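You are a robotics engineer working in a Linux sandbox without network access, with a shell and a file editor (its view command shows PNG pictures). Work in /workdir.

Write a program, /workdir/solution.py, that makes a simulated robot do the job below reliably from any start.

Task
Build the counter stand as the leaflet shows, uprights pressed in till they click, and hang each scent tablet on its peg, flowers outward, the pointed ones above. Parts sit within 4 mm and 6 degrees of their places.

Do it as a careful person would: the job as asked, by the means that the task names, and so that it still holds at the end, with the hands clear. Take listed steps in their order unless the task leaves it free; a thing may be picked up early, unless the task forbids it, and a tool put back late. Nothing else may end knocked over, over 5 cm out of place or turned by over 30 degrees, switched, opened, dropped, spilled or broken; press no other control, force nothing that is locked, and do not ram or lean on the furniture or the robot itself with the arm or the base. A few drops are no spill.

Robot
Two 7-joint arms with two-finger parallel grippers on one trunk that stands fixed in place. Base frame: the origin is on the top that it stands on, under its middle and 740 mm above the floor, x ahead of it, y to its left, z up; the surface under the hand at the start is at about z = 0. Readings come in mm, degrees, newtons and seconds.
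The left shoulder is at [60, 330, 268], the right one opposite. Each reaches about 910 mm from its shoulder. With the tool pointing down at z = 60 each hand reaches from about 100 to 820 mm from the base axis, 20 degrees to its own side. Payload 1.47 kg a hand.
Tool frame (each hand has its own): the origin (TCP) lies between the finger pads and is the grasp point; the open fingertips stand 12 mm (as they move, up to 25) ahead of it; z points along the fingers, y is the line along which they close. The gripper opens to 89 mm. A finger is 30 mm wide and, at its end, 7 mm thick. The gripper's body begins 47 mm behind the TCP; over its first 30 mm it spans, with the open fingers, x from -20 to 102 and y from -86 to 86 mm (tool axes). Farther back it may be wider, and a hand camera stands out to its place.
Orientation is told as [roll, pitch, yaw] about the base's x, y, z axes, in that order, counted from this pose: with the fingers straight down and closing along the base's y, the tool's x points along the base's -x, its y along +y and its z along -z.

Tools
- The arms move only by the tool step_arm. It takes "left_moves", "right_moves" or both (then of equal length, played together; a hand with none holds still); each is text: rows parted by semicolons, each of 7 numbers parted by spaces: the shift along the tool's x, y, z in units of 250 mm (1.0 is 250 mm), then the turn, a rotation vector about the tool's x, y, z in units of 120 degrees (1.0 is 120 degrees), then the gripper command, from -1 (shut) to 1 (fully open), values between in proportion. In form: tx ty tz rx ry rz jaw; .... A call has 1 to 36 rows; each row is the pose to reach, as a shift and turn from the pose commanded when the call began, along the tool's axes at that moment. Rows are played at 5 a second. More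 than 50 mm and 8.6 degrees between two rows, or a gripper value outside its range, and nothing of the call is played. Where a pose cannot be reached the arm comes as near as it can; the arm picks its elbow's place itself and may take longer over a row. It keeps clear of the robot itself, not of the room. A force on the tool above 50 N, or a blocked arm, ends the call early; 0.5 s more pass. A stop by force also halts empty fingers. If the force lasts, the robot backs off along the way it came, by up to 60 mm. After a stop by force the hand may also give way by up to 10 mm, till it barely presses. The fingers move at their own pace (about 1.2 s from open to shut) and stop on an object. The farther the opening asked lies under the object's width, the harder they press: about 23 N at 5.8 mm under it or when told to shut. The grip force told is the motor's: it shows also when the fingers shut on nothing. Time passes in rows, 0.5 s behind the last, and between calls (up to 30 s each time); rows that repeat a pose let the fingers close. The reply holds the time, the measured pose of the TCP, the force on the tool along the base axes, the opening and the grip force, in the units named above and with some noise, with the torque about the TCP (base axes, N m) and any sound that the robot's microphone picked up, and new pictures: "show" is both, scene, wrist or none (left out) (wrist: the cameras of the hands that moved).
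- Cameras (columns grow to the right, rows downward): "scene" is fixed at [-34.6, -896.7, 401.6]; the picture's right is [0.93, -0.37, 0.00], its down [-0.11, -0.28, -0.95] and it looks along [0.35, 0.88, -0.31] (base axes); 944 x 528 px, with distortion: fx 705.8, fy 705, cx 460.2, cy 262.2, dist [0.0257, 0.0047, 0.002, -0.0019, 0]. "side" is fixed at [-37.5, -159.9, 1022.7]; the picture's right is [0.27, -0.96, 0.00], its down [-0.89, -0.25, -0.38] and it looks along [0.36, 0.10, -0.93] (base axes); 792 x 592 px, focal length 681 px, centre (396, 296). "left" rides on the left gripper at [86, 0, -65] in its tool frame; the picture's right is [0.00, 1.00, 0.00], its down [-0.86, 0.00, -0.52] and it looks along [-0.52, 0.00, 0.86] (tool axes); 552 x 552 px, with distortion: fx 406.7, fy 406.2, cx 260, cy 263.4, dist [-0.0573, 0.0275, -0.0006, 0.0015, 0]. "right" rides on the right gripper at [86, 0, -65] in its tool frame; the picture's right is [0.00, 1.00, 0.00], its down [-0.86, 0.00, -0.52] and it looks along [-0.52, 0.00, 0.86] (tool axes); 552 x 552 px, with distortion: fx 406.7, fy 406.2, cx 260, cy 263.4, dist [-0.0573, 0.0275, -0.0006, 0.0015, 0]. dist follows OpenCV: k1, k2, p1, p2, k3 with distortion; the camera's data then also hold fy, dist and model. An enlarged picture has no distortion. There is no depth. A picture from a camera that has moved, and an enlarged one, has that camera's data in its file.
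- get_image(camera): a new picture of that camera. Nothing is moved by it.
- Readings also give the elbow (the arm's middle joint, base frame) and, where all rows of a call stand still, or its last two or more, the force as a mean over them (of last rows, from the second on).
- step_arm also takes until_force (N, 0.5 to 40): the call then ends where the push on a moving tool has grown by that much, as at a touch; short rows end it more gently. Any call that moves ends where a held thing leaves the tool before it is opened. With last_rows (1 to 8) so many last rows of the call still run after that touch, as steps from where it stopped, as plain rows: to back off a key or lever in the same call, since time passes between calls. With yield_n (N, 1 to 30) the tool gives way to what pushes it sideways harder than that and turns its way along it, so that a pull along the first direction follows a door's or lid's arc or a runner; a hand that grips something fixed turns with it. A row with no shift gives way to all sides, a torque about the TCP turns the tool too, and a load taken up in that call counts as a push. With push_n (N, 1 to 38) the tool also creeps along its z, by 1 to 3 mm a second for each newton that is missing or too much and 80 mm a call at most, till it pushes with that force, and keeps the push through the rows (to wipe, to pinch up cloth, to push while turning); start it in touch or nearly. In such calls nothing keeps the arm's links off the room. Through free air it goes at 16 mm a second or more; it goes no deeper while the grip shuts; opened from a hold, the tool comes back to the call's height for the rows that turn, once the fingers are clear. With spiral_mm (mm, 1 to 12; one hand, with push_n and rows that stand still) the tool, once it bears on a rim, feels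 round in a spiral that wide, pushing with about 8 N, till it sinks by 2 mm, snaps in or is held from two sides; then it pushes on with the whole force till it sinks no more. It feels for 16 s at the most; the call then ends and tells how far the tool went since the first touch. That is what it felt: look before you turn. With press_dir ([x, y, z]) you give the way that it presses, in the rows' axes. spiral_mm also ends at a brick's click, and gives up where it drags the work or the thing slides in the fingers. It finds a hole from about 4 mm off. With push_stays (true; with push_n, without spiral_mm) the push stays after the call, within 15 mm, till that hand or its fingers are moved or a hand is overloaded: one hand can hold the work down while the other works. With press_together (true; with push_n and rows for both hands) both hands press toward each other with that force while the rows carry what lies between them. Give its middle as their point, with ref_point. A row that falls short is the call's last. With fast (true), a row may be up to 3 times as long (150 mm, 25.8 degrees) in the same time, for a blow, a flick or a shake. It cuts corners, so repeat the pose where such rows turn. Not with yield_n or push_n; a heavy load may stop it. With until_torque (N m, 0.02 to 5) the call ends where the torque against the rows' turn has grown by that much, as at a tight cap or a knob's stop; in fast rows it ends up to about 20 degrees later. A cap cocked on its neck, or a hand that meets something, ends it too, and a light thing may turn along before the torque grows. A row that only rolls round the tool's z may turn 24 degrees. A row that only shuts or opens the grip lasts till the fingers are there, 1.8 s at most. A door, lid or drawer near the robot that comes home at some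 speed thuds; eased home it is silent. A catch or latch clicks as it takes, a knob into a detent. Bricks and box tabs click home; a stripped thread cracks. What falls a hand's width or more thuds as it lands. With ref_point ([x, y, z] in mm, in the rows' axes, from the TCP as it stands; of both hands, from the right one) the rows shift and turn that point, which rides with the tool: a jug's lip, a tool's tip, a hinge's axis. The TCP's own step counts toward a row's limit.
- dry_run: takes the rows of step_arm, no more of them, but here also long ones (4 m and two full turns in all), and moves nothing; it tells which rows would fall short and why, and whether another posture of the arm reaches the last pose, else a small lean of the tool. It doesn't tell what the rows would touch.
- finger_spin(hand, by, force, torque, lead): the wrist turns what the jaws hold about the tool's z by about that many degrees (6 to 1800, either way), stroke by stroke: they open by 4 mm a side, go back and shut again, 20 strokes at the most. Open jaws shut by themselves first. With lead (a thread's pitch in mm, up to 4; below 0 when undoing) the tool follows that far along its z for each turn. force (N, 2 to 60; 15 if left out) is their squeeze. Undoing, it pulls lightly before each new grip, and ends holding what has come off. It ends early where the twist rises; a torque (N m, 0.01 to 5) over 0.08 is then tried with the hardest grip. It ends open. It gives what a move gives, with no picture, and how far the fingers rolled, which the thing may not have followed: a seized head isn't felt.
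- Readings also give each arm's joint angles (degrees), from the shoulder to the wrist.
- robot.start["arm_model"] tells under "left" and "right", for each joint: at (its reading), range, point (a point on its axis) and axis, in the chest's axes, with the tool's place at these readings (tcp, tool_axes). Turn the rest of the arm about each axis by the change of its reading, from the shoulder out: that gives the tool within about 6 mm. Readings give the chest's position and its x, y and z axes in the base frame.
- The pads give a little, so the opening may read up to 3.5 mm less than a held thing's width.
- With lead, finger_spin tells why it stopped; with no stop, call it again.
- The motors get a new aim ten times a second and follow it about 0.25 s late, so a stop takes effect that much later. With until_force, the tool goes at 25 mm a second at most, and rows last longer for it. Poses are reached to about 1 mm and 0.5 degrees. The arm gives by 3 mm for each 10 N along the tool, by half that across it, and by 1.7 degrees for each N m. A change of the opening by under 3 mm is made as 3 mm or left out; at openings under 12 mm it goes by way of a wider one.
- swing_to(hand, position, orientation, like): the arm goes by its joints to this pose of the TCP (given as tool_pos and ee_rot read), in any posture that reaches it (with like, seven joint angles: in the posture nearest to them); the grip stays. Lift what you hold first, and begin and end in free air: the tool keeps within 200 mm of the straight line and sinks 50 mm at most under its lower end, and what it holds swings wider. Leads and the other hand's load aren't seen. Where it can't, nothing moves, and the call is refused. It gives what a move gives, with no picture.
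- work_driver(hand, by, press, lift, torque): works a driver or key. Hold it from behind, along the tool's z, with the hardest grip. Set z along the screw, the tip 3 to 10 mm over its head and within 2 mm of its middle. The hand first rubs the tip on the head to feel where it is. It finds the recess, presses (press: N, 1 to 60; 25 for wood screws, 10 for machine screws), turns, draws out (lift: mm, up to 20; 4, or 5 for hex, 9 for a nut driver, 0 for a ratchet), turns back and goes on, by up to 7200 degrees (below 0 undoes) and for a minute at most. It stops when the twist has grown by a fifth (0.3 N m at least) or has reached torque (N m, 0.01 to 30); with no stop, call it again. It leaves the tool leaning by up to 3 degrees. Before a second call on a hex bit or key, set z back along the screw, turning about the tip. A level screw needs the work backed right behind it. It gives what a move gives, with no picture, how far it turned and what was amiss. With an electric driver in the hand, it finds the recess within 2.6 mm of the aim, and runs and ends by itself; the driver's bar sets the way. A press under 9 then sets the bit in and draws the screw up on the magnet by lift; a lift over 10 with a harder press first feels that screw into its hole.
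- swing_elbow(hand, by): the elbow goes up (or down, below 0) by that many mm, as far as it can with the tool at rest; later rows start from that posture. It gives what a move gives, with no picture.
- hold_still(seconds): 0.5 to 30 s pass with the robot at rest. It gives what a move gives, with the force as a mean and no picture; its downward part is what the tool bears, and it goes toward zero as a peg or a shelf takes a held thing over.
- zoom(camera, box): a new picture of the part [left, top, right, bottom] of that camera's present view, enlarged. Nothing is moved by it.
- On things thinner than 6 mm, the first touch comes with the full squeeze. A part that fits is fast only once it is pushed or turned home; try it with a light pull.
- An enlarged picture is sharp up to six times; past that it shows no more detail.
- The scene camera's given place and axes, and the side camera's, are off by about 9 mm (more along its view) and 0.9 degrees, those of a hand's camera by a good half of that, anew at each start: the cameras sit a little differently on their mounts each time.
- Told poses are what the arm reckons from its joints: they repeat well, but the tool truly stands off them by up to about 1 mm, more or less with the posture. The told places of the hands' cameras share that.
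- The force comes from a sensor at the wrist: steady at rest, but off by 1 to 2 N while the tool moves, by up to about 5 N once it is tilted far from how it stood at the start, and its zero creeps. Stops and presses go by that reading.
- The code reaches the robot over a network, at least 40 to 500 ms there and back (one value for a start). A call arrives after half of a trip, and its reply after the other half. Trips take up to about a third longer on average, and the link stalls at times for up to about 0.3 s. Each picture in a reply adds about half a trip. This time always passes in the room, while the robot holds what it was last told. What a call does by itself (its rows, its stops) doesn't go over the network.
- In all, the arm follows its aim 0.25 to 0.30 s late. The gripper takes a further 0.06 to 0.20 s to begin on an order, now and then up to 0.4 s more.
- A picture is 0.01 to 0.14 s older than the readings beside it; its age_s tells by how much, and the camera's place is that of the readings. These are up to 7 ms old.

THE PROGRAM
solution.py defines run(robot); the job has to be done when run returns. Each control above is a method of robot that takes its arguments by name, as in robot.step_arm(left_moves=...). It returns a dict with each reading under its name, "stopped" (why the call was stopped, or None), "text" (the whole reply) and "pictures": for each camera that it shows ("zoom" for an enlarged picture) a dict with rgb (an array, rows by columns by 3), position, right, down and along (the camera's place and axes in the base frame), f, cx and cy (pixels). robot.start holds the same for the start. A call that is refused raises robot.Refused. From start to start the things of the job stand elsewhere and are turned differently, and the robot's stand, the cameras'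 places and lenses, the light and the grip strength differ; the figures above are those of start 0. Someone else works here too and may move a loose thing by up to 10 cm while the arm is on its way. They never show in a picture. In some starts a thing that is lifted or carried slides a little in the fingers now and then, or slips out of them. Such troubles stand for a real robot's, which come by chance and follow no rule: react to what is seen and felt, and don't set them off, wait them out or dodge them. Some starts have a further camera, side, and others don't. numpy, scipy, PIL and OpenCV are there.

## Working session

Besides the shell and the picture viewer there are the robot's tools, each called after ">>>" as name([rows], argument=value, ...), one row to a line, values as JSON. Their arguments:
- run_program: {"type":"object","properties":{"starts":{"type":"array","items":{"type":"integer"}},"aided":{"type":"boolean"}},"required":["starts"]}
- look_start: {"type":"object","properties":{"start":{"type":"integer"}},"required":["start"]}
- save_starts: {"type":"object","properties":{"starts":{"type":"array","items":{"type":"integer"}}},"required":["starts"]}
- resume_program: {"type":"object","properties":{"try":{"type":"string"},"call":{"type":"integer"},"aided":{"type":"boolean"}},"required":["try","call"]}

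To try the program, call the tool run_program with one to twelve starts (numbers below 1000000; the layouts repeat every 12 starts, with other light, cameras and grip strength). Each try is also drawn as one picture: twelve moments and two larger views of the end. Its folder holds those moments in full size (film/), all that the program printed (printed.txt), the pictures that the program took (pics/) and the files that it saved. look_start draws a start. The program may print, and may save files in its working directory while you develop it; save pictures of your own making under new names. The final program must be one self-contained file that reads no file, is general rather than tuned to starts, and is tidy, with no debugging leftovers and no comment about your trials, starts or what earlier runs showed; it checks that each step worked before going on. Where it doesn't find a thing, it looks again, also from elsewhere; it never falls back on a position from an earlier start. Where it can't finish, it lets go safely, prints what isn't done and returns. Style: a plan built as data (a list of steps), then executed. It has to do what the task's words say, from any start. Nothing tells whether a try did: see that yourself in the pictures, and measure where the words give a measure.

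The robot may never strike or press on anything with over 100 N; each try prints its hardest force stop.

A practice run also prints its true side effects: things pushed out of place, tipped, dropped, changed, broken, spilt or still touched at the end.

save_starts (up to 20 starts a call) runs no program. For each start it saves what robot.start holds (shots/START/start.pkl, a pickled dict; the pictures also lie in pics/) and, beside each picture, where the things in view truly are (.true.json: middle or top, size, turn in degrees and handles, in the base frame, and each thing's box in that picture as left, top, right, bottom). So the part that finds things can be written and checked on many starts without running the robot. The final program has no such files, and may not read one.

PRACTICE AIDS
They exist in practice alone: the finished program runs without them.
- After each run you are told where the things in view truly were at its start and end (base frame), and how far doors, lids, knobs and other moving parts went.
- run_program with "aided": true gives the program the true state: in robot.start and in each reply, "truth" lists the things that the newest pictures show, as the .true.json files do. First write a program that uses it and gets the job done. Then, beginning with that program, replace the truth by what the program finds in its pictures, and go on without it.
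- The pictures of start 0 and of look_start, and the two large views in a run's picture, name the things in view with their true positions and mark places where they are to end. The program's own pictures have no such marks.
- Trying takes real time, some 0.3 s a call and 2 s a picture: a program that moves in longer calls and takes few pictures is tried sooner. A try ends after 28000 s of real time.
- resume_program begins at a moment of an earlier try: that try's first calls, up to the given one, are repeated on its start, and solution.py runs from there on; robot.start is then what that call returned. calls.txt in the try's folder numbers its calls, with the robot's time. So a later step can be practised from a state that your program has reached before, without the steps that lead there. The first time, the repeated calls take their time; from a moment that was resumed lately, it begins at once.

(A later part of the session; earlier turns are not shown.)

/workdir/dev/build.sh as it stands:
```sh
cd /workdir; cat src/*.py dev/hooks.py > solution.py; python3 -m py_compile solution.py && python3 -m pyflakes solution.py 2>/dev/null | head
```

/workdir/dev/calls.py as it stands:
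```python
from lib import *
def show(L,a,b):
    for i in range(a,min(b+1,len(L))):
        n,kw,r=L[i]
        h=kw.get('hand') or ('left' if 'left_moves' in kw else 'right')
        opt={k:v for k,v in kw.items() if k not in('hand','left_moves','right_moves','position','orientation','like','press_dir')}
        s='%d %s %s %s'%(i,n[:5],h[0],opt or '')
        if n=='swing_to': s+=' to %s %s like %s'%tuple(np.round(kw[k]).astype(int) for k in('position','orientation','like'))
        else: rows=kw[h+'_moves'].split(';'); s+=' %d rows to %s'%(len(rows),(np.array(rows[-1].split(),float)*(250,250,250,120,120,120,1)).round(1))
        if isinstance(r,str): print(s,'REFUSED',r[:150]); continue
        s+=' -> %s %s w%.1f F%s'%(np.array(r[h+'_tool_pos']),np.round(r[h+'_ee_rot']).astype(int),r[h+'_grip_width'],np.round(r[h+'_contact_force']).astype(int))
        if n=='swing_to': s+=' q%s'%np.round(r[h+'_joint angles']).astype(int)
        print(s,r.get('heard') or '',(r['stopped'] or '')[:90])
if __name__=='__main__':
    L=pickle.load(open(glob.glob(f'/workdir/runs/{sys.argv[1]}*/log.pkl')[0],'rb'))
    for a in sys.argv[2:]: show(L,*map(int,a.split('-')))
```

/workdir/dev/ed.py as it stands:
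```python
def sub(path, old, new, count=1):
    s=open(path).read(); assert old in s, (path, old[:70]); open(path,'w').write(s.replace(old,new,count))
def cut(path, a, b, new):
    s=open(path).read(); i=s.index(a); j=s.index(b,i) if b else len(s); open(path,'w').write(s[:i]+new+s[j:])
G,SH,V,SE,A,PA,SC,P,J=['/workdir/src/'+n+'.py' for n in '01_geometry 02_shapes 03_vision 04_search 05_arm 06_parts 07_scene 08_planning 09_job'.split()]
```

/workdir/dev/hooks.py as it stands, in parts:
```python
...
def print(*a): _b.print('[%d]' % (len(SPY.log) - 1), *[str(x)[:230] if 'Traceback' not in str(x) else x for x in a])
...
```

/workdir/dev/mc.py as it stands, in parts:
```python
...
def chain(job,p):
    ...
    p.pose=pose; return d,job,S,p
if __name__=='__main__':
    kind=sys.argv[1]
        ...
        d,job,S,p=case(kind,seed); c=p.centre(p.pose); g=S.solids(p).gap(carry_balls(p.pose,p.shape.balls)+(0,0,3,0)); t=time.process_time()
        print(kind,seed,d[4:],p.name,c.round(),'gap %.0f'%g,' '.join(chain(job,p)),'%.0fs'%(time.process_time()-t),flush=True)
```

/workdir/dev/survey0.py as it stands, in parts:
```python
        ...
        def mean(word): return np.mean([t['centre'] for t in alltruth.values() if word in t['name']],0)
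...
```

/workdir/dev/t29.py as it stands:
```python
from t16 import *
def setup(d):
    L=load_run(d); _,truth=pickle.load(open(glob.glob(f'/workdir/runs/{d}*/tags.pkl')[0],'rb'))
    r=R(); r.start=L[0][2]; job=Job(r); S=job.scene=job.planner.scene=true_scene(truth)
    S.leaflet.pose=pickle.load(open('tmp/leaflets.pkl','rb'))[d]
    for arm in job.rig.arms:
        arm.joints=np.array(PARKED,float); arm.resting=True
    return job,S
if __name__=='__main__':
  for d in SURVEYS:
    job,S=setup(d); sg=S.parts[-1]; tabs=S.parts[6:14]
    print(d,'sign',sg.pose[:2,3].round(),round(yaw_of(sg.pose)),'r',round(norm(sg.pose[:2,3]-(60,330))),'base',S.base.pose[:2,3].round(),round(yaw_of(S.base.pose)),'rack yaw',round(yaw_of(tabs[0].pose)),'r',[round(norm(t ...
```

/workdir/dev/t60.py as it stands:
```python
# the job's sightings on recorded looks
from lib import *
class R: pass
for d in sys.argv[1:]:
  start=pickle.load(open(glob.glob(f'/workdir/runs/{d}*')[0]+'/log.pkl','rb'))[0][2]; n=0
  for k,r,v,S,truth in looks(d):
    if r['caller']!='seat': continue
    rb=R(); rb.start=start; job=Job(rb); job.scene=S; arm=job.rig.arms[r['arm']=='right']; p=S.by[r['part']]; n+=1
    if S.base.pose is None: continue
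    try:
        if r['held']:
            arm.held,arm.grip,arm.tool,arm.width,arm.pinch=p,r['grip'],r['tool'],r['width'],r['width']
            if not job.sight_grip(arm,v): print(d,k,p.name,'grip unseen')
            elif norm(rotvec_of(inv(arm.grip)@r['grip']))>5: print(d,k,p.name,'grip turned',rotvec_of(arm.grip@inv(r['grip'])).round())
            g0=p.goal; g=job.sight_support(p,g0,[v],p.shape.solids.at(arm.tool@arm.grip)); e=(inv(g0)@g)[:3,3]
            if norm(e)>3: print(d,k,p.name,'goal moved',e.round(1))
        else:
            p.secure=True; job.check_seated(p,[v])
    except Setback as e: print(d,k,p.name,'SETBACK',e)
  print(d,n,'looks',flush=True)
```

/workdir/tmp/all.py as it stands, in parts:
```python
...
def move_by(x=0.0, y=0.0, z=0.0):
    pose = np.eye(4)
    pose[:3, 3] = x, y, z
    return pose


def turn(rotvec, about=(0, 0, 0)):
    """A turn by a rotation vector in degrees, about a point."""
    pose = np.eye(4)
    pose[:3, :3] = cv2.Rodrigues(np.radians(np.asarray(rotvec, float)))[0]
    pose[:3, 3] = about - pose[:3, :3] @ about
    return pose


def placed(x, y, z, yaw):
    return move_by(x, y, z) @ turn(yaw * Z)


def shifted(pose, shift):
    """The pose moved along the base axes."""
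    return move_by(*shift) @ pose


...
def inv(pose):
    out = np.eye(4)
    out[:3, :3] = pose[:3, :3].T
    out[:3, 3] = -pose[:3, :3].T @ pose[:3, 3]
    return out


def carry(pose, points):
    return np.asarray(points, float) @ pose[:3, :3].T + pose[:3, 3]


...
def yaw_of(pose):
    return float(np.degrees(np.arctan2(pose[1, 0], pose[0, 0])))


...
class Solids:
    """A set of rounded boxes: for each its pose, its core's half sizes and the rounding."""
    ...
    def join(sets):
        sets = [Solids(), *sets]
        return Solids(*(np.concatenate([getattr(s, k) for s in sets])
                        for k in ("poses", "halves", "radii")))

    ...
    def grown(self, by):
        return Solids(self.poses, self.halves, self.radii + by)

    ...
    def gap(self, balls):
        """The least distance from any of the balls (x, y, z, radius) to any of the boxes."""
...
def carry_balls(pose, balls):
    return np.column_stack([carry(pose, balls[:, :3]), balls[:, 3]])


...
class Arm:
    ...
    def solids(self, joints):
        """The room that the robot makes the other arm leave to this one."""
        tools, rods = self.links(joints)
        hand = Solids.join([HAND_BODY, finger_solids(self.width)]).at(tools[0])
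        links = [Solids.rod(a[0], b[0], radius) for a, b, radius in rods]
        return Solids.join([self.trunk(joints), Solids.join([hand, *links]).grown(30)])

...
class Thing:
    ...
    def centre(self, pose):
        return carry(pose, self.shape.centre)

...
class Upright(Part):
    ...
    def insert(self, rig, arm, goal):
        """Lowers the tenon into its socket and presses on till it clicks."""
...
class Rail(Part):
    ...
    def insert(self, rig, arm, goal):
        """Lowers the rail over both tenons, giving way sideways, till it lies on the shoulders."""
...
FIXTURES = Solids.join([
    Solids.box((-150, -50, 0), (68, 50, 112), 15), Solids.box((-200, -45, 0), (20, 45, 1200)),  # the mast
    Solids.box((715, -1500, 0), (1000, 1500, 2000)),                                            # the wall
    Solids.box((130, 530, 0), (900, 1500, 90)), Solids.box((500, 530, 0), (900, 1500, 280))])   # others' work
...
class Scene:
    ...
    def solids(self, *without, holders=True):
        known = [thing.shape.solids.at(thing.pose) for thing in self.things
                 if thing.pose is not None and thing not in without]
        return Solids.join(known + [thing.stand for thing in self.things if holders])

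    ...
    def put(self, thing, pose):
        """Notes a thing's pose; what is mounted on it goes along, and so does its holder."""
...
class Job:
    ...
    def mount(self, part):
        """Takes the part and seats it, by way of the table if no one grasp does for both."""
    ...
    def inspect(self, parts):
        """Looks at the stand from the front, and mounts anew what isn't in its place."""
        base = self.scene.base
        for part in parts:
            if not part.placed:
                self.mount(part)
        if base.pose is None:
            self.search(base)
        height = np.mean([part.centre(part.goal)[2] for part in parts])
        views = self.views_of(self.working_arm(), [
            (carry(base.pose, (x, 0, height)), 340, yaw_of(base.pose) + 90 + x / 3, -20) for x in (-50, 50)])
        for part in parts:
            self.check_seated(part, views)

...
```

```bash
cd /workdir && export OMP_NUM_THREADS=1 && cat > dev/mc2.py <<'E'
# Monte Carlo: tablets that lie on or beside the rack.   mc2.py seed count
from mc import *
def case2(seed):
    rnd=np.random.default_rng(seed); d=SURVEYS[rnd.integers(len(SURVEYS))]
    job,S=setup(d); n=int(rnd.integers(6,14)); tabs=S.parts[6:14]
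    rack=placed(*np.mean([t.pose[:3,3] for t in tabs],0)*(1,1,0),yaw_of(tabs[0].pose)); loc=np.array([(inv(rack)@t.pose)[:2,3] for t in tabs]); half=np.abs(loc).max(0)+(36,28)
    for q in S.parts[:n]: q.placed=True; S.put(q,q.goal)
    p=S.parts[n]; a=p.centre(p.pose); p.pose=None
    rest=p.rests[0]; solids=S.solids()
    for _ in range(2000):
        at=a+rnd.normal(size=3)*28
        pose=placed(at[0],at[1],0,yaw_of(rack)+rnd.choice([0,180])+rnd.normal()*30)@move_by(*-(carry(rest,p.shape.centre)*(1,1,0)))@rest
        if rnd.random()<.5: pose=pose@turn(180*Z)
        c=carry(inv(rack),p.centre(pose))
        if (np.abs(c[:2])<half).all(): pose=shifted(pose,18*Z)
        if Solids.join([solids,FIXTURES,*(a.column.grown(-25) for a in job.rig.arms)]).gap(carry_balls(pose,p.shape.balls))>-.2: break
    p.pose=pose; return d,job,S,p
if __name__=='__main__':
    for seed in (range(int(sys.argv[1]),int(sys.argv[1])+int(sys.argv[2])) if len(sys.argv)==3 else map(int,sys.argv[3:])):
        d,job,S,p=case2(seed); c=p.centre(p.pose); g=S.solids(p,holders=False).gap(carry_balls(p.pose,p.shape.balls)); t=time.process_time()
        print(seed,d[4:],p.name,c.round(),'gap %.0f'%g,' '.join(chain(job,p)),'%.0fs'%(time.process_time()-t),flush=True)
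E
(nohup python3 dev/mc2.py 0 40 > tmp/mc_a.txt 2>&1 &); (nohup python3 dev/mc2.py 100 40 > tmp/mc_b.txt 2>&1 &) ; sleep 500; cat tmp/mc_a.txt tmp/mc_b.txt | wc -l; grep -hv " ok " tmp/mc_a.txt tmp/mc_b.txt | cut -c1-150
```

```text
64
22 start21 blue arched tablet [ 457. -270.   23.] gap 8 NONE 0s
25 start18 yellow arched tablet [ 182. -385.   23.] gap 4 NONE 0s
30 start12 yellow arched tablet [ 185. -302.   23.] gap 8 NONE 0s
102 start17 yellow arched tablet [ 166. -300.   23.] gap 6 NONE 0s
126 start14 pink arched tablet [ 359. -340.   23.] gap 0 NONE 0s
127 start18 pink arched tablet [ 271. -429.   23.] gap 2 NONE 0s
```

```bash
cd /workdir && export OMP_NUM_THREADS=1 && pkill -f mc2.py; python3 - <<'E'
import sys; sys.path.insert(0,'dev')
from ed import *
sub(J,'''        for part in parts:
            if not part.placed:
                self.mount(part)
''','''        for k in self.random.permutation(len(parts)):   # one may lie in another's way
            if not parts[k].placed:
                self.mount(parts[k])
''')
E
cat > dev/t72.py <<'E'
from mc import *
for i,d in enumerate(SURVEYS):
    if i%2!=int(sys.argv[1]): continue
    job,S=setup(d); p=S.parts[6+(i//2+i)%4]
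    for q in S.parts:
        if q is not p: q.placed=True; S.put(q,q.goal)
    t=time.process_time(); print(d,p.name,' '.join(chain(job,p)),'%.0fs'%(time.process_time()-t),flush=True)
E
python3 dev/t72.py 0 & python3 dev/t72.py 1; wait
```

```text
008_start15 pink arched tablet l1 ok 2s
009_start12 yellow arched tablet l14 up l3 ok 4s
009_start13 green arched tablet l1 ok 3s
009_start14 pink arched tablet r3 ok 2s
009_start16 blue arched tablet l1 ok 3s
009_start17 green arched tablet l10 up l1 ok 6s
009_start18 yellow arched tablet r14 up l1 ok 4s
009_start19 blue arched tablet r3 ok 2s
009_start20 pink arched tablet l3 ok 3s
009_start21 yellow arched tablet l1 ok 3s
009_start23 pink arched tablet l3 ok 3s
009_start22 green arched tablet l4 up l8 ok 6s
```

```bash
cd /workdir && export OMP_NUM_THREADS=1 && sh dev/build.sh && cat src/*.py > tmp/all.py && python3 -m pyflakes tmp/all.py; python3 dev/t60.py 023_start141 | cut -c1-200
```

```text
023_start141 45 looks
python3.13: No module named pyflakes
```

>>> run_program(starts=[144,145,146,147,148,149,150,151], aided=true)

```text
start 144: the program ran to its end; ended at 1032 s after 493 calls; force stops 0; side effects: none; picture: runs/024_start144/film.png
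truly, at the start (base frame, mm): marble stand base middle [354.0, -73.0, 12.0], turned -87.0 degrees; plain peg rail middle [145.0, -10.0, 11.0], turned -81.0 degrees; arched scent tablet middle [266.0, -389.0, 37.0], turned -99.0 degrees; arched scent tablet middle [171.0, -306.0, 37.0], turned -99.0 degrees; arched scent tablet middle [329.0, -330.0, 37.0], turned -99.0 degrees; arched scent tablet middle [212.0, -381.0, 37.0], turned -99.0 degrees; slotted peg rail middle [527.0, 98.0, 11.0], turned -78.0 degrees; pointed scent tablet middle [160.0, -373.0, 37.0], turned -99.0 degrees; pointed scent tablet middle [318.0, -398.0, 37.0], turned -99.0 degrees; pointed scent tablet middle [223.0, -314.0, 37.0], turned -99.0 degrees; pointed scent tablet middle [276.0, -322.0, 37.0], turned -99.0 degrees; header sign middle [214.0, 229.0, 31.0], turned -112.0 degrees; short upright middle [341.0, 262.0, 65.0], turned -93.0 degrees; short upright middle [338.0, 206.0, 65.0], turned -93.0 degrees; tall upright middle [391.0, 259.0, 107.0], turned -93.0 degrees; tall upright middle [388.0, 203.0, 107.0], turned -93.0 degrees
truly, at the end (base frame, mm): marble stand base middle [354.0, -73.0, 12.0], turned -87.0 degrees; plain peg rail middle [329.0, -74.0, 113.0], turned -87.0 degrees; arched scent tablet middle [320.0, 18.0, 89.0], turned -88.0 degrees; arched scent tablet middle [324.0, -44.0, 89.0], turned -88.0 degrees; arched scent tablet middle [326.0, -105.0, 89.0], turned -87.0 degrees; arched scent tablet middle [329.0, -167.0, 89.0], turned -88.0 degrees; slotted peg rail middle [383.0, -71.0, 197.0], turned -87.0 degrees; pointed scent tablet middle [375.0, 22.0, 173.0], turned -87.0 degrees; pointed scent tablet middle [377.0, -40.0, 173.0], turned -87.0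 degrees; pointed scent tablet middle [380.0, -102.0, 173.0], turned -87.0 degrees; pointed scent tablet middle [384.0, -164.0, 173.0], turned -87.0 degrees; header sign middle [395.0, -71.0, 224.0], turned -87.0 degrees; short upright middle [336.0, 64.0, 65.0], turned 6.0 degrees; short upright middle [349.0, -211.0, 65.0], turned -90.0 degrees; tall upright middle [403.0, -209.0, 107.0], turned -78.0 degrees; tall upright middle [390.0, 67.0, 107.0], turned -55.0 degrees
[429]    swing off [-78.3  -2.2  29.1  75.    1.7 102.5  81.9] [-16.8  -0.3  15.8  -0.1   0.9   0.1  -0.6]
[493] The stand is built and the tablets are hung.
[493] robot time 1032.1 cpu 167

start 145: the program ran to its end; ended at 888 s after 405 calls; force stops 0; side effects: none; picture: runs/024_start145/film.png
truly, at the start (base frame, mm): marble stand base middle [271.0, 79.0, 12.0], turned -113.0 degrees; plain peg rail middle [93.0, 68.0, 11.0], turned -85.0 degrees; arched scent tablet middle [397.0, -239.0, 37.0], turned -75.0 degrees; arched scent tablet middle [276.0, -202.0, 37.0], turned -75.0 degrees; arched scent tablet middle [430.0, -160.0, 37.0], turned -75.0 degrees; arched scent tablet middle [345.0, -253.0, 37.0], turned -75.0 degrees; slotted peg rail middle [462.0, 143.0, 11.0], turned -89.0 degrees; pointed scent tablet middle [294.0, -267.0, 37.0], turned -75.0 degrees; pointed scent tablet middle [448.0, -225.0, 37.0], turned -75.0 degrees; pointed scent tablet middle [327.0, -188.0, 37.0], turned -75.0 degrees; pointed scent tablet middle [379.0, -174.0, 37.0], turned -75.0 degrees; header sign middle [194.0, 337.0, 31.0], turned -58.0 degrees; short upright middle [326.0, 393.0, 65.0], turned -104.0 degrees; short upright middle [313.0, 339.0, 65.0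], turned -104.0 degrees; tall upright middle [375.0, 381.0, 107.0], turned -104.0 degrees; tall upright middle [361.0, 327.0, 107.0], turned -104.0 degrees
truly, at the end (base frame, mm): marble stand base middle [270.0, 80.0, 12.0], turned -114.0 degrees; plain peg rail middle [247.0, 90.0, 113.0], turned -114.0 degrees; arched scent tablet middle [280.0, 177.0, 89.0], turned -113.0 degrees; arched scent tablet middle [255.0, 120.0, 89.0], turned -114.0 degrees; arched scent tablet middle [230.0, 63.0, 89.0], turned -114.0 degrees; arched scent tablet middle [206.0, 6.0, 89.0], turned -113.0 degrees; slotted peg rail middle [297.0, 68.0, 197.0], turned -114.0 degrees; pointed scent tablet middle [330.0, 156.0, 173.0], turned -114.0 degrees; pointed scent tablet middle [305.0, 99.0, 173.0], turned -114.0 degrees; pointed scent tablet middle [281.0, 42.0, 173.0], turned -114.0 degrees; pointed scent tablet middle [255.0, -15.0, 173.0], turned -113.0 degrees; header sign middle [308.0, 64.0, 224.0], turned 66.0 degrees; short upright middle [204.0, -42.0, 65.0], turned -101.0 degrees; short upright middle [315.0, 211.0, 65.0], turned 153.0 degrees; tall upright middle [364.0, 189.0, 107.0], turned -123.0 degrees; tall upright middle [254.0, -64.0, 107.0], turned -150.0 degrees
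[3]    swing off [-57.6   1.5  29.9  92.9  -0.7  87.  -25.1] [ 22.2  -0.1 -22.7   0.1   0.6  -0.1  -0.4]
[405] The stand is built and the tablets are hung.
[405] robot time 887.8 cpu 148

start 146: the program ran to its end; ended at 1036 s after 486 calls; force stops 0; side effects: none; picture: runs/024_start146/film.png
truly, at the start (base frame, mm): marble stand base middle [360.0, -24.0, 12.0], turned -86.0 degrees; plain peg rail middle [157.0, 8.0, 11.0], turned -112.0 degrees; arched scent tablet middle [373.0, -340.0, 37.0], turned -80.0 degrees; arched scent tablet middle [256.0, -291.0, 37.0], turned -80.0 degrees; arched scent tablet middle [414.0, -264.0, 37.0], turned -80.0 degrees; arched scent tablet middle [320.0, -349.0, 37.0], turned -80.0 degrees; slotted peg rail middle [540.0, 192.0, 11.0], turned 80.0 degrees; pointed scent tablet middle [267.0, -358.0, 37.0], turned -80.0 degrees; pointed scent tablet middle [425.0, -331.0, 37.0], turned -80.0 degrees; pointed scent tablet middle [308.0, -282.0, 37.0], turned -80.0 degrees; pointed scent tablet middle [361.0, -273.0, 37.0], turned -80.0 degrees; header sign middle [194.0, 248.0, 31.0], turned -103.0 degrees; short upright middle [395.0, 242.0, 65.0], turned -97.0 degrees; short upright middle [388.0, 186.0, 65.0], turned -97.0 degrees; tall upright middle [445.0, 236.0, 107.0], turned -97.0 degrees; tall upright middle [438.0, 180.0, 107.0], turned -97.0 degrees
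truly, at the end (base frame, mm): marble stand base middle [360.0, -24.0, 12.0], turned -86.0 degrees; plain peg rail middle [335.0, -26.0, 113.0], turned -86.0 degrees; arched scent tablet middle [325.0, 66.0, 89.0], turned -86.0 degrees; arched scent tablet middle [328.0, 4.0, 89.0], turned -86.0 degrees; arched scent tablet middle [332.0, -57.0, 89.0], turned -86.0 degrees; arched scent tablet middle [337.0, -119.0, 89.0], turned -86.0 degrees; slotted peg rail middle [389.0, -22.0, 197.0], turned -86.0 degrees; pointed scent tablet middle [377.0, 71.0, 173.0], turned -86.0 degrees; pointed scent tablet middle [384.0, 9.0, 173.0], turned -86.0 degrees; pointed scent tablet middle [388.0, -53.0, 173.0], turned -86.0 degrees; pointed scent tablet middle [392.0, -115.0, 173.0], turned -86.0 degrees; header sign middle [402.0, -21.0, 224.0], turned -86.0 degrees; short upright middle [358.0, -162.0, 65.0], turned -136.0 degrees; short upright middle [339.0, 113.0, 65.0], turned 28.0 degrees; tall upright middle [393.0, 117.0, 107.0], turned -135.0 degrees; tall upright middle [411.0, -159.0, 107.0], turned -83.0 degrees
[91] mount the right tall upright: the tenon didn't go into its socket
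[233]    swing off [-111.7    2.9   49.2   98.8    2.    83.    75.4] [ 15.   -0.6 -15.6   0.    0.9  -0.   -0.8]
[328]    swing off [-111.7    2.9   49.3   98.8    2.    83.    75.5] [ 17.8  -0.7 -18.6   0.    1.    0.   -0.9]
[347] mount the purple pointed tablet: the eyelet didn't go over the peg
[356] mount the purple pointed tablet: the eyelet didn't go over the peg
[358] mount the purple pointed tablet: the stand may have been moved
[372] mount the purple pointed tablet: the eyelet didn't go over the peg
[486] The stand is built and the tablets are hung.
[486] robot time 1036.3 cpu 171

start 147: the program ran to its end; ended at 867 s after 384 calls; force stops 0; side effects: none; picture: runs/024_start147/film.png
truly, at the start (base frame, mm): marble stand base middle [414.0, -17.0, 12.0], turned -96.0 degrees; plain peg rail middle [222.0, -10.0, 11.0], turned -120.0 degrees; arched scent tablet middle [345.0, -352.0, 37.0], turned -105.0 degrees; arched scent tablet middle [260.0, -258.0, 37.0], turned -105.0 degrees; arched scent tablet middle [414.0, -300.0, 37.0], turned -105.0 degrees; arched scent tablet middle [293.0, -338.0, 37.0], turned -105.0 degrees; slotted peg rail middle [559.0, 169.0, 11.0], turned 102.0 degrees; pointed scent tablet middle [242.0, -324.0, 37.0], turned -105.0 degrees; pointed scent tablet middle [396.0, -366.0, 37.0], turned -105.0 degrees; pointed scent tablet middle [311.0, -272.0, 37.0], turned -105.0 degrees; pointed scent tablet middle [363.0, -286.0, 37.0], turned -105.0 degrees; header sign middle [276.0, 276.0, 31.0], turned -87.0 degrees; short upright middle [378.0, 277.0, 65.0], turned -100.0 degrees; short upright middle [369.0, 222.0, 65.0], turned -100.0 degrees; tall upright middle [428.0, 269.0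, 107.0], turned -100.0 degrees; tall upright middle [418.0, 214.0, 107.0], turned -100.0 degrees
truly, at the end (base frame, mm): marble stand base middle [414.0, -17.0, 12.0], turned -96.0 degrees; plain peg rail middle [389.0, -14.0, 113.0], turned -96.0 degrees; arched scent tablet middle [394.0, 79.0, 89.0], turned -96.0 degrees; arched scent tablet middle [387.0, 17.0, 89.0], turned -95.0 degrees; arched scent tablet middle [380.0, -44.0, 89.0], turned -96.0 degrees; arched scent tablet middle [375.0, -106.0, 89.0], turned -96.0 degrees; slotted peg rail middle [442.0, -19.0, 197.0], turned -96.0 degrees; pointed scent tablet middle [448.0, 74.0, 173.0], turned -96.0 degrees; pointed scent tablet middle [441.0, 12.0, 173.0], turned -96.0 degrees; pointed scent tablet middle [435.0, -50.0, 173.0], turned -96.0 degrees; pointed scent tablet middle [428.0, -111.0, 173.0], turned -96.0 degrees; header sign middle [454.0, -20.0, 224.0], turned -96.0 degrees; short upright middle [388.0, -153.0, 65.0], turned -149.0 degrees; short upright middle [416.0, 122.0, 65.0], turned 14.0 degrees; tall upright middle [442.0, -158.0, 107.0], turned -93.0 degrees; tall upright middle [470.0, 116.0, 107.0], turned -135.0 degrees
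[74]    swing off [-73.3  -2.2  29.3  98.4   1.5  84.2   6.6] [-16.1  -0.4  15.6  -0.1   0.8   0.2  -0.7]
[381]    swing off [ 12.1   1.3  18.8  98.3 -15.1  79.9 -46.9] [ 33.2   0.  -33.8  -0.    0.9  -0.1  -0.7]
[384] The stand is built and the tablets are hung.
[384] robot time 867.4 cpu 155

start 148: the program ran to its end; ended at 987 s after 434 calls; force stops 0; side effects: none; picture: runs/024_start148/film.png
truly, at the start (base frame, mm): marble stand base middle [387.0, -31.0, 12.0], turned -100.0 degrees; plain peg rail middle [255.0, -26.0, 11.0], turned -90.0 degrees; arched scent tablet middle [358.0, -334.0, 37.0], turned -93.0 degrees; arched scent tablet middle [255.0, -261.0, 37.0], turned -93.0 degrees; arched scent tablet middle [415.0, -269.0, 37.0], turned -93.0 degrees; arched scent tablet middle [304.0, -332.0, 37.0], turned -93.0 degrees; slotted peg rail middle [617.0, 161.0, 11.0], turned 72.0 degrees; pointed scent tablet middle [252.0, -329.0, 37.0], turned -93.0 degrees; pointed scent tablet middle [411.0, -337.0, 37.0], turned -93.0 degrees; pointed scent tablet middle [308.0, -264.0, 37.0], turned -93.0 degrees; pointed scent tablet middle [362.0, -266.0, 37.0], turned -93.0 degrees; header sign middle [212.0, 267.0, 31.0], turned -113.0 degrees; short upright middle [419.0, 299.0, 65.0], turned -70.0 degrees; short upright middle [439.0, 247.0, 65.0], turned -70.0 degrees; tall upright middle [466.0, 317.0, 107.0], turned -70.0 degrees; tall upright middle [486.0, 264.0, 107.0], turned -70.0 degrees
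truly, at the end (base frame, mm): marble stand base middle [387.0, -31.0, 12.0], turned -100.0 degrees; plain peg rail middle [362.0, -27.0, 113.0], turned -100.0 degrees; arched scent tablet middle [373.0, 66.0, 89.0], turned -100.0 degrees; arched scent tablet middle [363.0, 5.0, 89.0], turned -101.0 degrees; arched scent tablet middle [352.0, -56.0, 89.0], turned -100.0 degrees; arched scent tablet middle [341.0, -117.0, 89.0], turned -100.0 degrees; slotted peg rail middle [415.0, -36.0, 197.0], turned -100.0 degrees; pointed scent tablet middle [426.0, 56.0, 173.0], turned -100.0 degrees; pointed scent tablet middle [417.0, -5.0, 173.0], turned -101.0 degrees; pointed scent tablet middle [406.0, -66.0, 173.0], turned -100.0 degrees; pointed scent tablet middle [395.0, -127.0, 173.0], turned -100.0 degrees; header sign middle [427.0, -38.0, 224.0], turned -100.0 degrees; short upright middle [350.0, -165.0, 65.0], turned -73.0 degrees; short upright middle [400.0, 107.0, 65.0], turned -134.0 degrees; tall upright middle [403.0, -174.0, 107.0], turned -96.0 degrees; tall upright middle [453.0, 97.0, 107.0], turned -78.0 degrees
[371] check the upper row: the purple pointed tablet is 3.8 mm and 1.6 degrees off
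[398]    swing off [ 15.4   0.   18.6  95.8 -14.7  83.5 -48.4] [ 33.7   0.  -33.7  -0.1   0.3   0.1  -0.1]
[428]    swing off [ 72.8  -1.8   0.1 100.5 -19.8  85.1 -77.7] [-15.9  -0.   15.7  -0.    0.3  -0.1  -0.3]
[433]    swing off [-103.5    1.9   48.7   94.8   -4.4   83.2   38. ] [ 14.5  -0.5 -15.    0.1   0.8  -0.2  -0.3]
[434] The stand is built and the tablets are hung.
[434] robot time 987.0 cpu 164

start 149: the program ran to its end; ended at 1247 s after 499 calls; force stops 0; side effects: none; picture: runs/024_start149/film.png
truly, at the start (base frame, mm): marble stand base middle [367.0, -5.0, 12.0], turned -84.0 degrees; plain peg rail middle [193.0, 68.0, 11.0], turned 77.0 degrees; arched scent tablet middle [286.0, -342.0, 37.0], turned -85.0 degrees; arched scent tablet middle [174.0, -283.0, 37.0], turned -85.0 degrees; arched scent tablet middle [334.0, -270.0, 37.0], turned -85.0 degrees; arched scent tablet middle [232.0, -347.0, 37.0], turned -85.0 degrees; slotted peg rail middle [482.0, -20.0, 11.0], turned -90.0 degrees; pointed scent tablet middle [180.0, -351.0, 37.0], turned -85.0 degrees; pointed scent tablet middle [339.0, -338.0, 37.0], turned -85.0 degrees; pointed scent tablet middle [227.0, -279.0, 37.0], turned -85.0 degrees; pointed scent tablet middle [281.0, -274.0, 37.0], turned -85.0 degrees; header sign middle [290.0, 265.0, 31.0], turned -86.0 degrees; short upright middle [374.0, 276.0, 65.0], turned -82.0 degrees; short upright middle [382.0, 220.0, 65.0], turned -82.0 degrees; tall upright middle [424.0, 282.0, 107.0], turned -82.0 degrees; tall upright middle [431.0, 227.0, 107.0], turned -82.0 degrees
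truly, at the end (base frame, mm): marble stand base middle [367.0, -5.0, 12.0], turned -84.0 degrees; plain peg rail middle [342.0, -8.0, 113.0], turned -84.0 degrees; arched scent tablet middle [328.0, 84.0, 89.0], turned -84.0 degrees; arched scent tablet middle [335.0, 22.0, 89.0], turned -84.0 degrees; arched scent tablet middle [341.0, -39.0, 89.0], turned -84.0 degrees; arched scent tablet middle [348.0, -101.0, 89.0], turned -84.0 degrees; slotted peg rail middle [396.0, -2.0, 197.0], turned -84.0 degrees; pointed scent tablet middle [381.0, 90.0, 174.0], turned -84.0 degrees; pointed scent tablet middle [389.0, 28.0, 174.0], turned -84.0 degrees; pointed scent tablet middle [395.0, -33.0, 174.0], turned -84.0 degrees; pointed scent tablet middle [402.0, -95.0, 174.0], turned -84.0 degrees; header sign middle [409.0, 0.0, 224.0], turned -84.0 degrees; short upright middle [370.0, -144.0, 65.0], turned -76.0 degrees; short upright middle [341.0, 131.0, 65.0], turned -40.0 degrees; tall upright middle [424.0, -138.0, 107.0], turned -82.0 degrees; tall upright middle [395.0, 136.0, 107.0], turned -105.0 degrees
[164] mount the slotted rail: it isn't where it was
[438]    swing off [-57.4   1.7  32.8  97.8  -3.7  77.9  65.8] [ 18.1  -0.3 -18.5   0.1   0.5  -0.1  -0.5]
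[499] The stand is built and the tablets are hung.
[499] robot time 1247.3 cpu 180

start 150: the program ran to its end; ended at 1104 s after 525 calls; force stops 0; side effects: none; picture: runs/024_start150/film.png
truly, at the start (base frame, mm): marble stand base middle [324.0, -136.0, 12.0], turned -83.0 degrees; plain peg rail middle [155.0, 3.0, 11.0], turned 74.0 degrees; arched scent tablet middle [281.0, -450.0, 37.0], turned -97.0 degrees; arched scent tablet middle [182.0, -370.0, 37.0], turned -97.0 degrees; arched scent tablet middle [341.0, -388.0, 37.0], turned -97.0 degrees; arched scent tablet middle [227.0, -443.0, 37.0], turned -97.0 degrees; slotted peg rail middle [477.0, -115.0, 11.0], turned -92.0 degrees; pointed scent tablet middle [175.0, -437.0, 37.0], turned -97.0 degrees; pointed scent tablet middle [334.0, -456.0, 37.0], turned -97.0 degrees; pointed scent tablet middle [235.0, -376.0, 37.0], turned -97.0 degrees; pointed scent tablet middle [289.0, -382.0, 37.0], turned -97.0 degrees; header sign middle [285.0, 128.0, 31.0], turned -79.0 degrees; short upright middle [411.0, 171.0, 65.0], turned -81.0 degrees; short upright middle [420.0, 116.0, 65.0], turned -81.0 degrees; tall upright middle [460.0, 179.0, 107.0], turned -81.0 degrees; tall upright middle [469.0, 124.0, 107.0], turned -81.0 degrees
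truly, at the end (base frame, mm): marble stand base middle [324.0, -136.0, 12.0], turned -83.0 degrees; plain peg rail middle [299.0, -139.0, 113.0], turned -83.0 degrees; arched scent tablet middle [282.0, -47.0, 89.0], turned -83.0 degrees; arched scent tablet middle [291.0, -108.0, 89.0], turned -82.0 degrees; arched scent tablet middle [298.0, -170.0, 89.0], turned -83.0 degrees; arched scent tablet middle [307.0, -231.0, 89.0], turned -82.0 degrees; slotted peg rail middle [352.0, -132.0, 197.0], turned -83.0 degrees; pointed scent tablet middle [336.0, -40.0, 173.0], turned -83.0 degrees; pointed scent tablet middle [345.0, -101.0, 173.0], turned -83.0 degrees; pointed scent tablet middle [352.0, -163.0, 173.0], turned -83.0 degrees; pointed scent tablet middle [360.0, -224.0, 173.0], turned -82.0 degrees; header sign middle [364.0, -130.0, 224.0], turned -82.0 degrees; short upright middle [330.0, -274.0, 65.0], turned -44.0 degrees; short upright middle [294.0, 0.0, 65.0], turned -79.0 degrees; tall upright middle [383.0, -267.0, 107.0], turned -37.0 degrees; tall upright middle [348.0, 7.0, 107.0], turned -25.0 degrees
[158] mount the slotted rail: it isn't where it was
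[525] The stand is built and the tablets are hung.
[525] robot time 1104.0 cpu 178

start 151: the program ran to its end; ended at 1078 s after 478 calls; force stops 0; side effects: none; picture: runs/024_start151/film.png
truly, at the start (base frame, mm): marble stand base middle [371.0, -18.0, 12.0], turned -86.0 degrees; plain peg rail middle [208.0, -36.0, 11.0], turned -87.0 degrees; arched scent tablet middle [444.0, -351.0, 37.0], turned -53.0 degrees; arched scent tablet middle [317.0, -361.0, 37.0], turned -53.0 degrees; arched scent tablet middle [446.0, -265.0, 37.0], turned -53.0 degrees; arched scent tablet middle [401.0, -383.0, 37.0], turned -53.0 degrees; slotted peg rail middle [493.0, -46.0, 11.0], turned -90.0 degrees; pointed scent tablet middle [358.0, -415.0, 37.0], turned -53.0 degrees; pointed scent tablet middle [486.0, -319.0, 37.0], turned -53.0 degrees; pointed scent tablet middle [360.0, -329.0, 37.0], turned -53.0 degrees; pointed scent tablet middle [403.0, -297.0, 37.0], turned -53.0 degrees; header sign middle [269.0, 267.0, 31.0], turned -96.0 degrees; short upright middle [436.0, 279.0, 65.0], turned -108.0 degrees; short upright middle [419.0, 226.0, 65.0], turned -108.0 degrees; tall upright middle [484.0, 264.0, 107.0], turned -108.0 degrees; tall upright middle [466.0, 211.0, 107.0], turned -108.0 degrees
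truly, at the end (base frame, mm): marble stand base middle [371.0, -18.0, 12.0], turned -86.0 degrees; plain peg rail middle [346.0, -19.0, 113.0], turned -86.0 degrees; arched scent tablet middle [336.0, 73.0, 89.0], turned -86.0 degrees; arched scent tablet middle [340.0, 11.0, 89.0], turned -87.0 degrees; arched scent tablet middle [344.0, -51.0, 89.0], turned -87.0 degrees; arched scent tablet middle [347.0, -112.0, 89.0], turned -87.0 degrees; slotted peg rail middle [400.0, -16.0, 197.0], turned -86.0 degrees; pointed scent tablet middle [388.0, 77.0, 173.0], turned -86.0 degrees; pointed scent tablet middle [394.0, 15.0, 173.0], turned -87.0 degrees; pointed scent tablet middle [398.0, -47.0, 173.0], turned -86.0 degrees; pointed scent tablet middle [401.0, -109.0, 173.0], turned -87.0 degrees; header sign middle [412.0, -15.0, 224.0], turned -86.0 degrees; short upright middle [368.0, -156.0, 65.0], turned -111.0 degrees; short upright middle [351.0, 119.0, 65.0], turned -127.0 degrees; tall upright middle [422.0, -153.0, 107.0], turned -171.0 degrees; tall upright middle [405.0, 123.0, 107.0], turned -123.0 degrees
[236] mount the blue arched tablet: it sits otherwise than was planned for
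[277]    swing off [  46.7  -36.     0.   153.7   -9.2   54.6 -132. ] [-14.4  10.7   4.5  -9.2  -0.3   9.5  63.7]
[277] mount the green arched tablet: a swing was stopped: stopped (right hand): the held thing left the tool; the commanded pose is now the measured one
[278] the green arched tablet has slipped from the fingers
[355]    swing off [  57.6   -1.2    0.4  108.1   -6.1   69.  -123.7] [-16.5  -0.   16.3  -0.1   0.4  -0.   -0.3]
[454] mount the header sign: its corner didn't go into the slot
[478] The stand is built and the tablets are hung.
[478] robot time 1078.4 cpu 189
```

```bash
cd /workdir && export OMP_NUM_THREADS=1; python3 dev/calls.py 024_start146 340-384 | cut -c1-160 | grep -v show; python3 dev/t40.py 024_start146:342 024_start146:345 024_start146:354 024_start146:370 024_start146:376 024_start146:379 | cut -c1-200
```

```text
340 step_ l  5 rows to [ -28.    -0.1 -106.4    0.     0.     0.    -1. ] -> [ 200.5 -180.9  186.1] [  0 -15   0] w42.2 F[0 0 1]  
341 swing l  to [326  65 297] [  0 -15   4] like [  52  -27    0  135  -14   65 -119] -> [326.5  65.7 296.7] [  0 -15   4] w42.2 F[0 0 0] q[  51  -28    0  135 
343 step_ l  5 rows to [ 28.   -1.6 107.1  -0.1  -0.    0.   -1. ] -> [327.2  63.3 185.9] [  0 -15   4] w42.2 F[0 0 1]  
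344 step_ l {'until_force': 8.0} 3 rows to [-14.5   0.    3.9   0.    0.    0.   -1. ] -> [342.2  65.2 186.2] [  0 -15   4] w42.2 F[ 0 -1  1]  
346 step_ l {'until_force': 8.0} 1 rows to [ 0.6  0.2  0.7 -0.  -0.1  0.2 -1. ] -> [342.   65.2 185. ] [  0 -15   4] w42.2 F[ 0 -1  1]  
347 step_ l {'until_force': 3.5} 14 rows to [-26.1   0.    7.1   0.    0.    0.   -1. ] -> [350.9  66.2 185. ] [  0 -15   4] w42.2 F[-1  0  1]  stopped in row 7
348 step_ l  6 rows to [ 0.  0.  0.  0.  0.  0. -1.] -> [350.8  66.2 185. ] [  0 -15   4] w42.2 F[-1  0  1]  
349 step_ l  11 rows to [  -5.5    1.  -113.9   -0.     0.2   -0.1   -1. ] -> [325.9  64.6 296.5] [  0 -15   4] w42.2 F[0 0 0]  
350 swing l  to [327  66 295] [  0 -15   4] like [  52  -28    0  135  -14   65 -119] -> [327.3  65.5 295.2] [  0 -15   4] w42.2 F[ 0 -1  0] q[  51  -27    0  1
352 step_ l  5 rows to [ 28.2  -1.6 105.7  -0.   -0.1  -0.2  -1. ] -> [327.8  64.2 186.1] [  0 -15   4] w42.2 F[0 0 1]  
353 step_ l {'until_force': 8.0} 3 rows to [-14.5   0.    4.    0.    0.    0.   -1. ] -> [342.8  64.9 186.5] [  0 -15   4] w42.2 F[ 0 -1  1]  
355 step_ l {'until_force': 8.0} 1 rows to [ 1.   0.4  0.1  0.1 -0.1  0.4 -1. ] -> [341.6  64.8 185.5] [  0 -15   4] w42.2 F[0 0 0]  
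356 step_ l {'until_force': 3.5} 14 rows to [-26.    0.    7.1   0.    0.    0.   -1. ] -> [350.6  66.1 185.5] [  0 -15   4] w42.2 F[0 0 1]  stopped in row 7 (l
357 step_ l  6 rows to [ 0.  0.  0.  0.  0.  0. -1.] -> [350.5  66.1 185.4] [  0 -15   4] w42.2 F[0 0 1]  
358 step_ l  11 rows to [  -6.     1.2 -112.6   -0.     0.    -0.1   -1. ] -> [326.9  65.6 296. ] [  0 -15   4] w42.2 F[1 0 1]  
359 step_ l  6 rows to [ 0.  0.  0.  0.  0.  0. -1.] -> [327.1  65.7 295.7] [  0 -15   4] w42.2 F[0 0 1]  
360 swing l  to [314  75 279] [  0  -7 -65] like [ 44 -29   0 137   3  65 158] -> [313.8  75.2 278.9] [  0  -7 -65] w42.2 F[0 0 0] q[ 42 -29   2 137   4  65 157
362 swing l  to [246 -15 277] [ 0 -8 -5] like [  30  -23   30  130    6   66 -128] -> [245.5 -15.1 276.3] [ 0 -8 -5] w42.2 F[0 0 1] q[  32  -23   29  130    4  
364 swing l  to [318 -55 296] [ 0  5 35] like [ 54  -3   0 109   5  74 -92] -> [317.9 -55.4 295.3] [ 0  5 35] w42.2 F[0 0 0] q[ 50  -3   4 109   5  74 -92]  
366 swing l  to [326  64 295] [  0 -15   4] like [  52  -27    0  135  -14   64 -119] -> [326.3  64.  295.2] [  0 -16   4] w42.2 F[0 0 1] q[  52  -28    0  135 
368 step_ l  5 rows to [ 28.2   0.6 105.6   0.    0.1  -0.1  -1. ] -> [327.1  64.4 185.6] [  0 -15   4] w42.2 F[0 0 1]  
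369 step_ l {'until_force': 8.0} 3 rows to [-14.5   0.    4.    0.    0.    0.   -1. ] -> [342.3  65.8 185.3] [  0 -15   4] w42.2 F[0 0 1]  
371 step_ l {'until_force': 8.0} 1 rows to [ 0.2 -0.3 -0.1 -0.2 -0.2  0.1 -1. ] -> [341.7  64.2 185.8] [  0 -15   4] w42.2 F[0 0 0]  
372 step_ l {'until_force': 3.5} 14 rows to [-26.    0.    7.1   0.    0.    0.   -1. ] -> [351.3  66.  185.6] [  0 -15   4] w42.2 F[0 0 0]  stopped in row 8 (l
373 step_ l  6 rows to [ 0.  0.  0.  0.  0.  0. -1.] -> [351.2  65.9 185.7] [  0 -15   4] w42.2 F[0 0 0]  
374 step_ l  11 rows to [  -5.    -0.7 -112.6    0.     0.1   -0.    -1. ] -> [325.8  63.6 296.3] [  0 -15   4] w42.2 F[0 0 0]  
375 swing l  to [327  64 295] [  0 -15   4] like [  52  -27    0  135  -14   64 -119] -> [327.   63.6 295.2] [  0 -15   4] w42.2 F[0 0 0] q[  51  -27    0  135 
377 step_ l  5 rows to [ 28.5   0.2 105.9   0.3   0.   -0.   -1. ] -> [327.1  63.8 185.6] [  0 -15   4] w42.2 F[0 0 1]  
378 step_ l {'until_force': 8.0} 4 rows to [-14.5   0.    4.    0.    0.    0.   -1. ] -> [342.3  64.6 186.1] [  0 -15   4] w42.2 F[0 0 0]  
380 step_ l {'until_force': 8.0} 1 rows to [ 0.5  1.   0.5 -0.  -0.1  0.1 -1. ] -> [341.9  65.8 184.9] [  0 -15   4] w42.2 F[0 0 0]  
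381 step_ l {'until_force': 3.5} 14 rows to [-26.    0.    7.1   0.    0.    0.   -1. ] -> [369.2  67.6 185.6] [  0 -16   4] w42.2 F[0 0 0]  
382 step_ l {'until_force': 2} 3 rows to [ 0.6  0.   2.2  0.   0.   0.  -1. ] -> [368.8  67.4 183.6] [  0 -16   4] w42.2 F[0 0 1]  stopped in row 3 (left hand):
383 step_ l  2 rows to [0.  0.  0.  0.  0.  0.  0.1] -> [368.9  67.4 183.5] [  0 -16   4] w47.9 F[0 0 0]  
384 step_ l  12 rows to [ -29.2   -0.2 -159.1    0.     0.     0.     0.1] -> [353.8  67.3 344.5] [  0 -16   4] w47.9 F[0 0 1]  
342 grip score 0.96 tint 0.95 share 0.78 [ 0.09 -0.01 -1.01] [-0.01  0.13 -0.  ]
342 grip score 0.97 tint 0.95 share 0.78 [ 0.36 -0.01 -1.21] [-0.04  0.28 -0.04]
342 base score 1.00 tint 0.98 share 0.31 [ 0.17 -1.35 -0.06] [ 0.   -0.   -0.02]
342 slotted rail score 0.81 tint 0.94 share 0.56 [ 0.63 -1.36  0.22] [-0.04 -0.01  0.06]
345 grip score 0.96 tint 0.93 share 0.78 [ 0.26 -0.02 -0.26] [-0.02  0.09 -0.02]
345 grip score 0.96 tint 0.93 share 0.78 [ 0.36 -0.02 -0.33] [-0.03  0.09 -0.07]
345 slotted rail score 0.88 tint 0.83 share 0.03 [0.82 0.06 0.72] [ 0.01  0.   -0.02]
345 base score 0.98 tint 0.94 share 0.23 [-0.55 -1.18 -0.13] [-0.   -0.   -0.08]
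354 grip score 0.96 tint 0.90 share 0.78 [-0.03 -0.   -0.06] [-0.01 -0.02 -0.02]
354 grip score 0.95 tint 0.90 share 0.78 [-0.02  0.   -0.08] [-0.02 -0.04 -0.06]
354 slotted rail score 0.90 tint 0.82 share 0.03 [0.86 0.06 0.77] [ 0.  0. -0.]
354 base score 0.98 tint 0.94 share 0.23 [-0.35 -1.34 -0.13] [-0.   -0.   -0.07]
370 grip score 0.97 tint 0.89 share 0.78 [-0.14  0.02 -0.02] [-0.02 -0.07  0.01]
370 grip score 0.97 tint 0.89 share 0.78 [-0.15  0.03 -0.03] [-0.03 -0.18  0.03]
370 slotted rail score 0.95 tint 0.86 share 0.03 [1.1  0.08 0.99] [ 0.03  0.01 -0.05]
370 base score 0.98 tint 0.94 share 0.23 [0.13 0.47 0.04] [0.   0.   0.01]
376 grip score 0.97 tint 0.94 share 0.78 [0.   0.01 0.05] [-0.01 -0.    0.  ]
376 grip score 0.97 tint 0.94 share 0.78 [0.   0.01 0.05] [-0.01 -0.    0.  ]
376 base score 1.00 tint 0.98 share 0.31 [0.28 0.1  0.05] [ 0.   -0.   -0.01]
376 slotted rail score 0.79 tint 0.94 share 0.56 [ 0.85 -0.05  0.32] [-0.03 -0.    0.02]
379 grip score 0.96 tint 0.89 share 0.78 [-0.03 -0.   -0.05] [-0.   -0.03  0.01]
379 grip score 0.96 tint 0.89 share 0.78 [-0.03  0.   -0.06] [-0.   -0.08  0.02]
379 base score 0.97 tint 0.94 share 0.23 [-0.1   0.64  0.05] [0.   0.   0.02]
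379 slotted rail score 0.97 tint 0.86 share 0.02 [1.01 0.08 0.9 ] [ 0.01  0.   -0.03]
```

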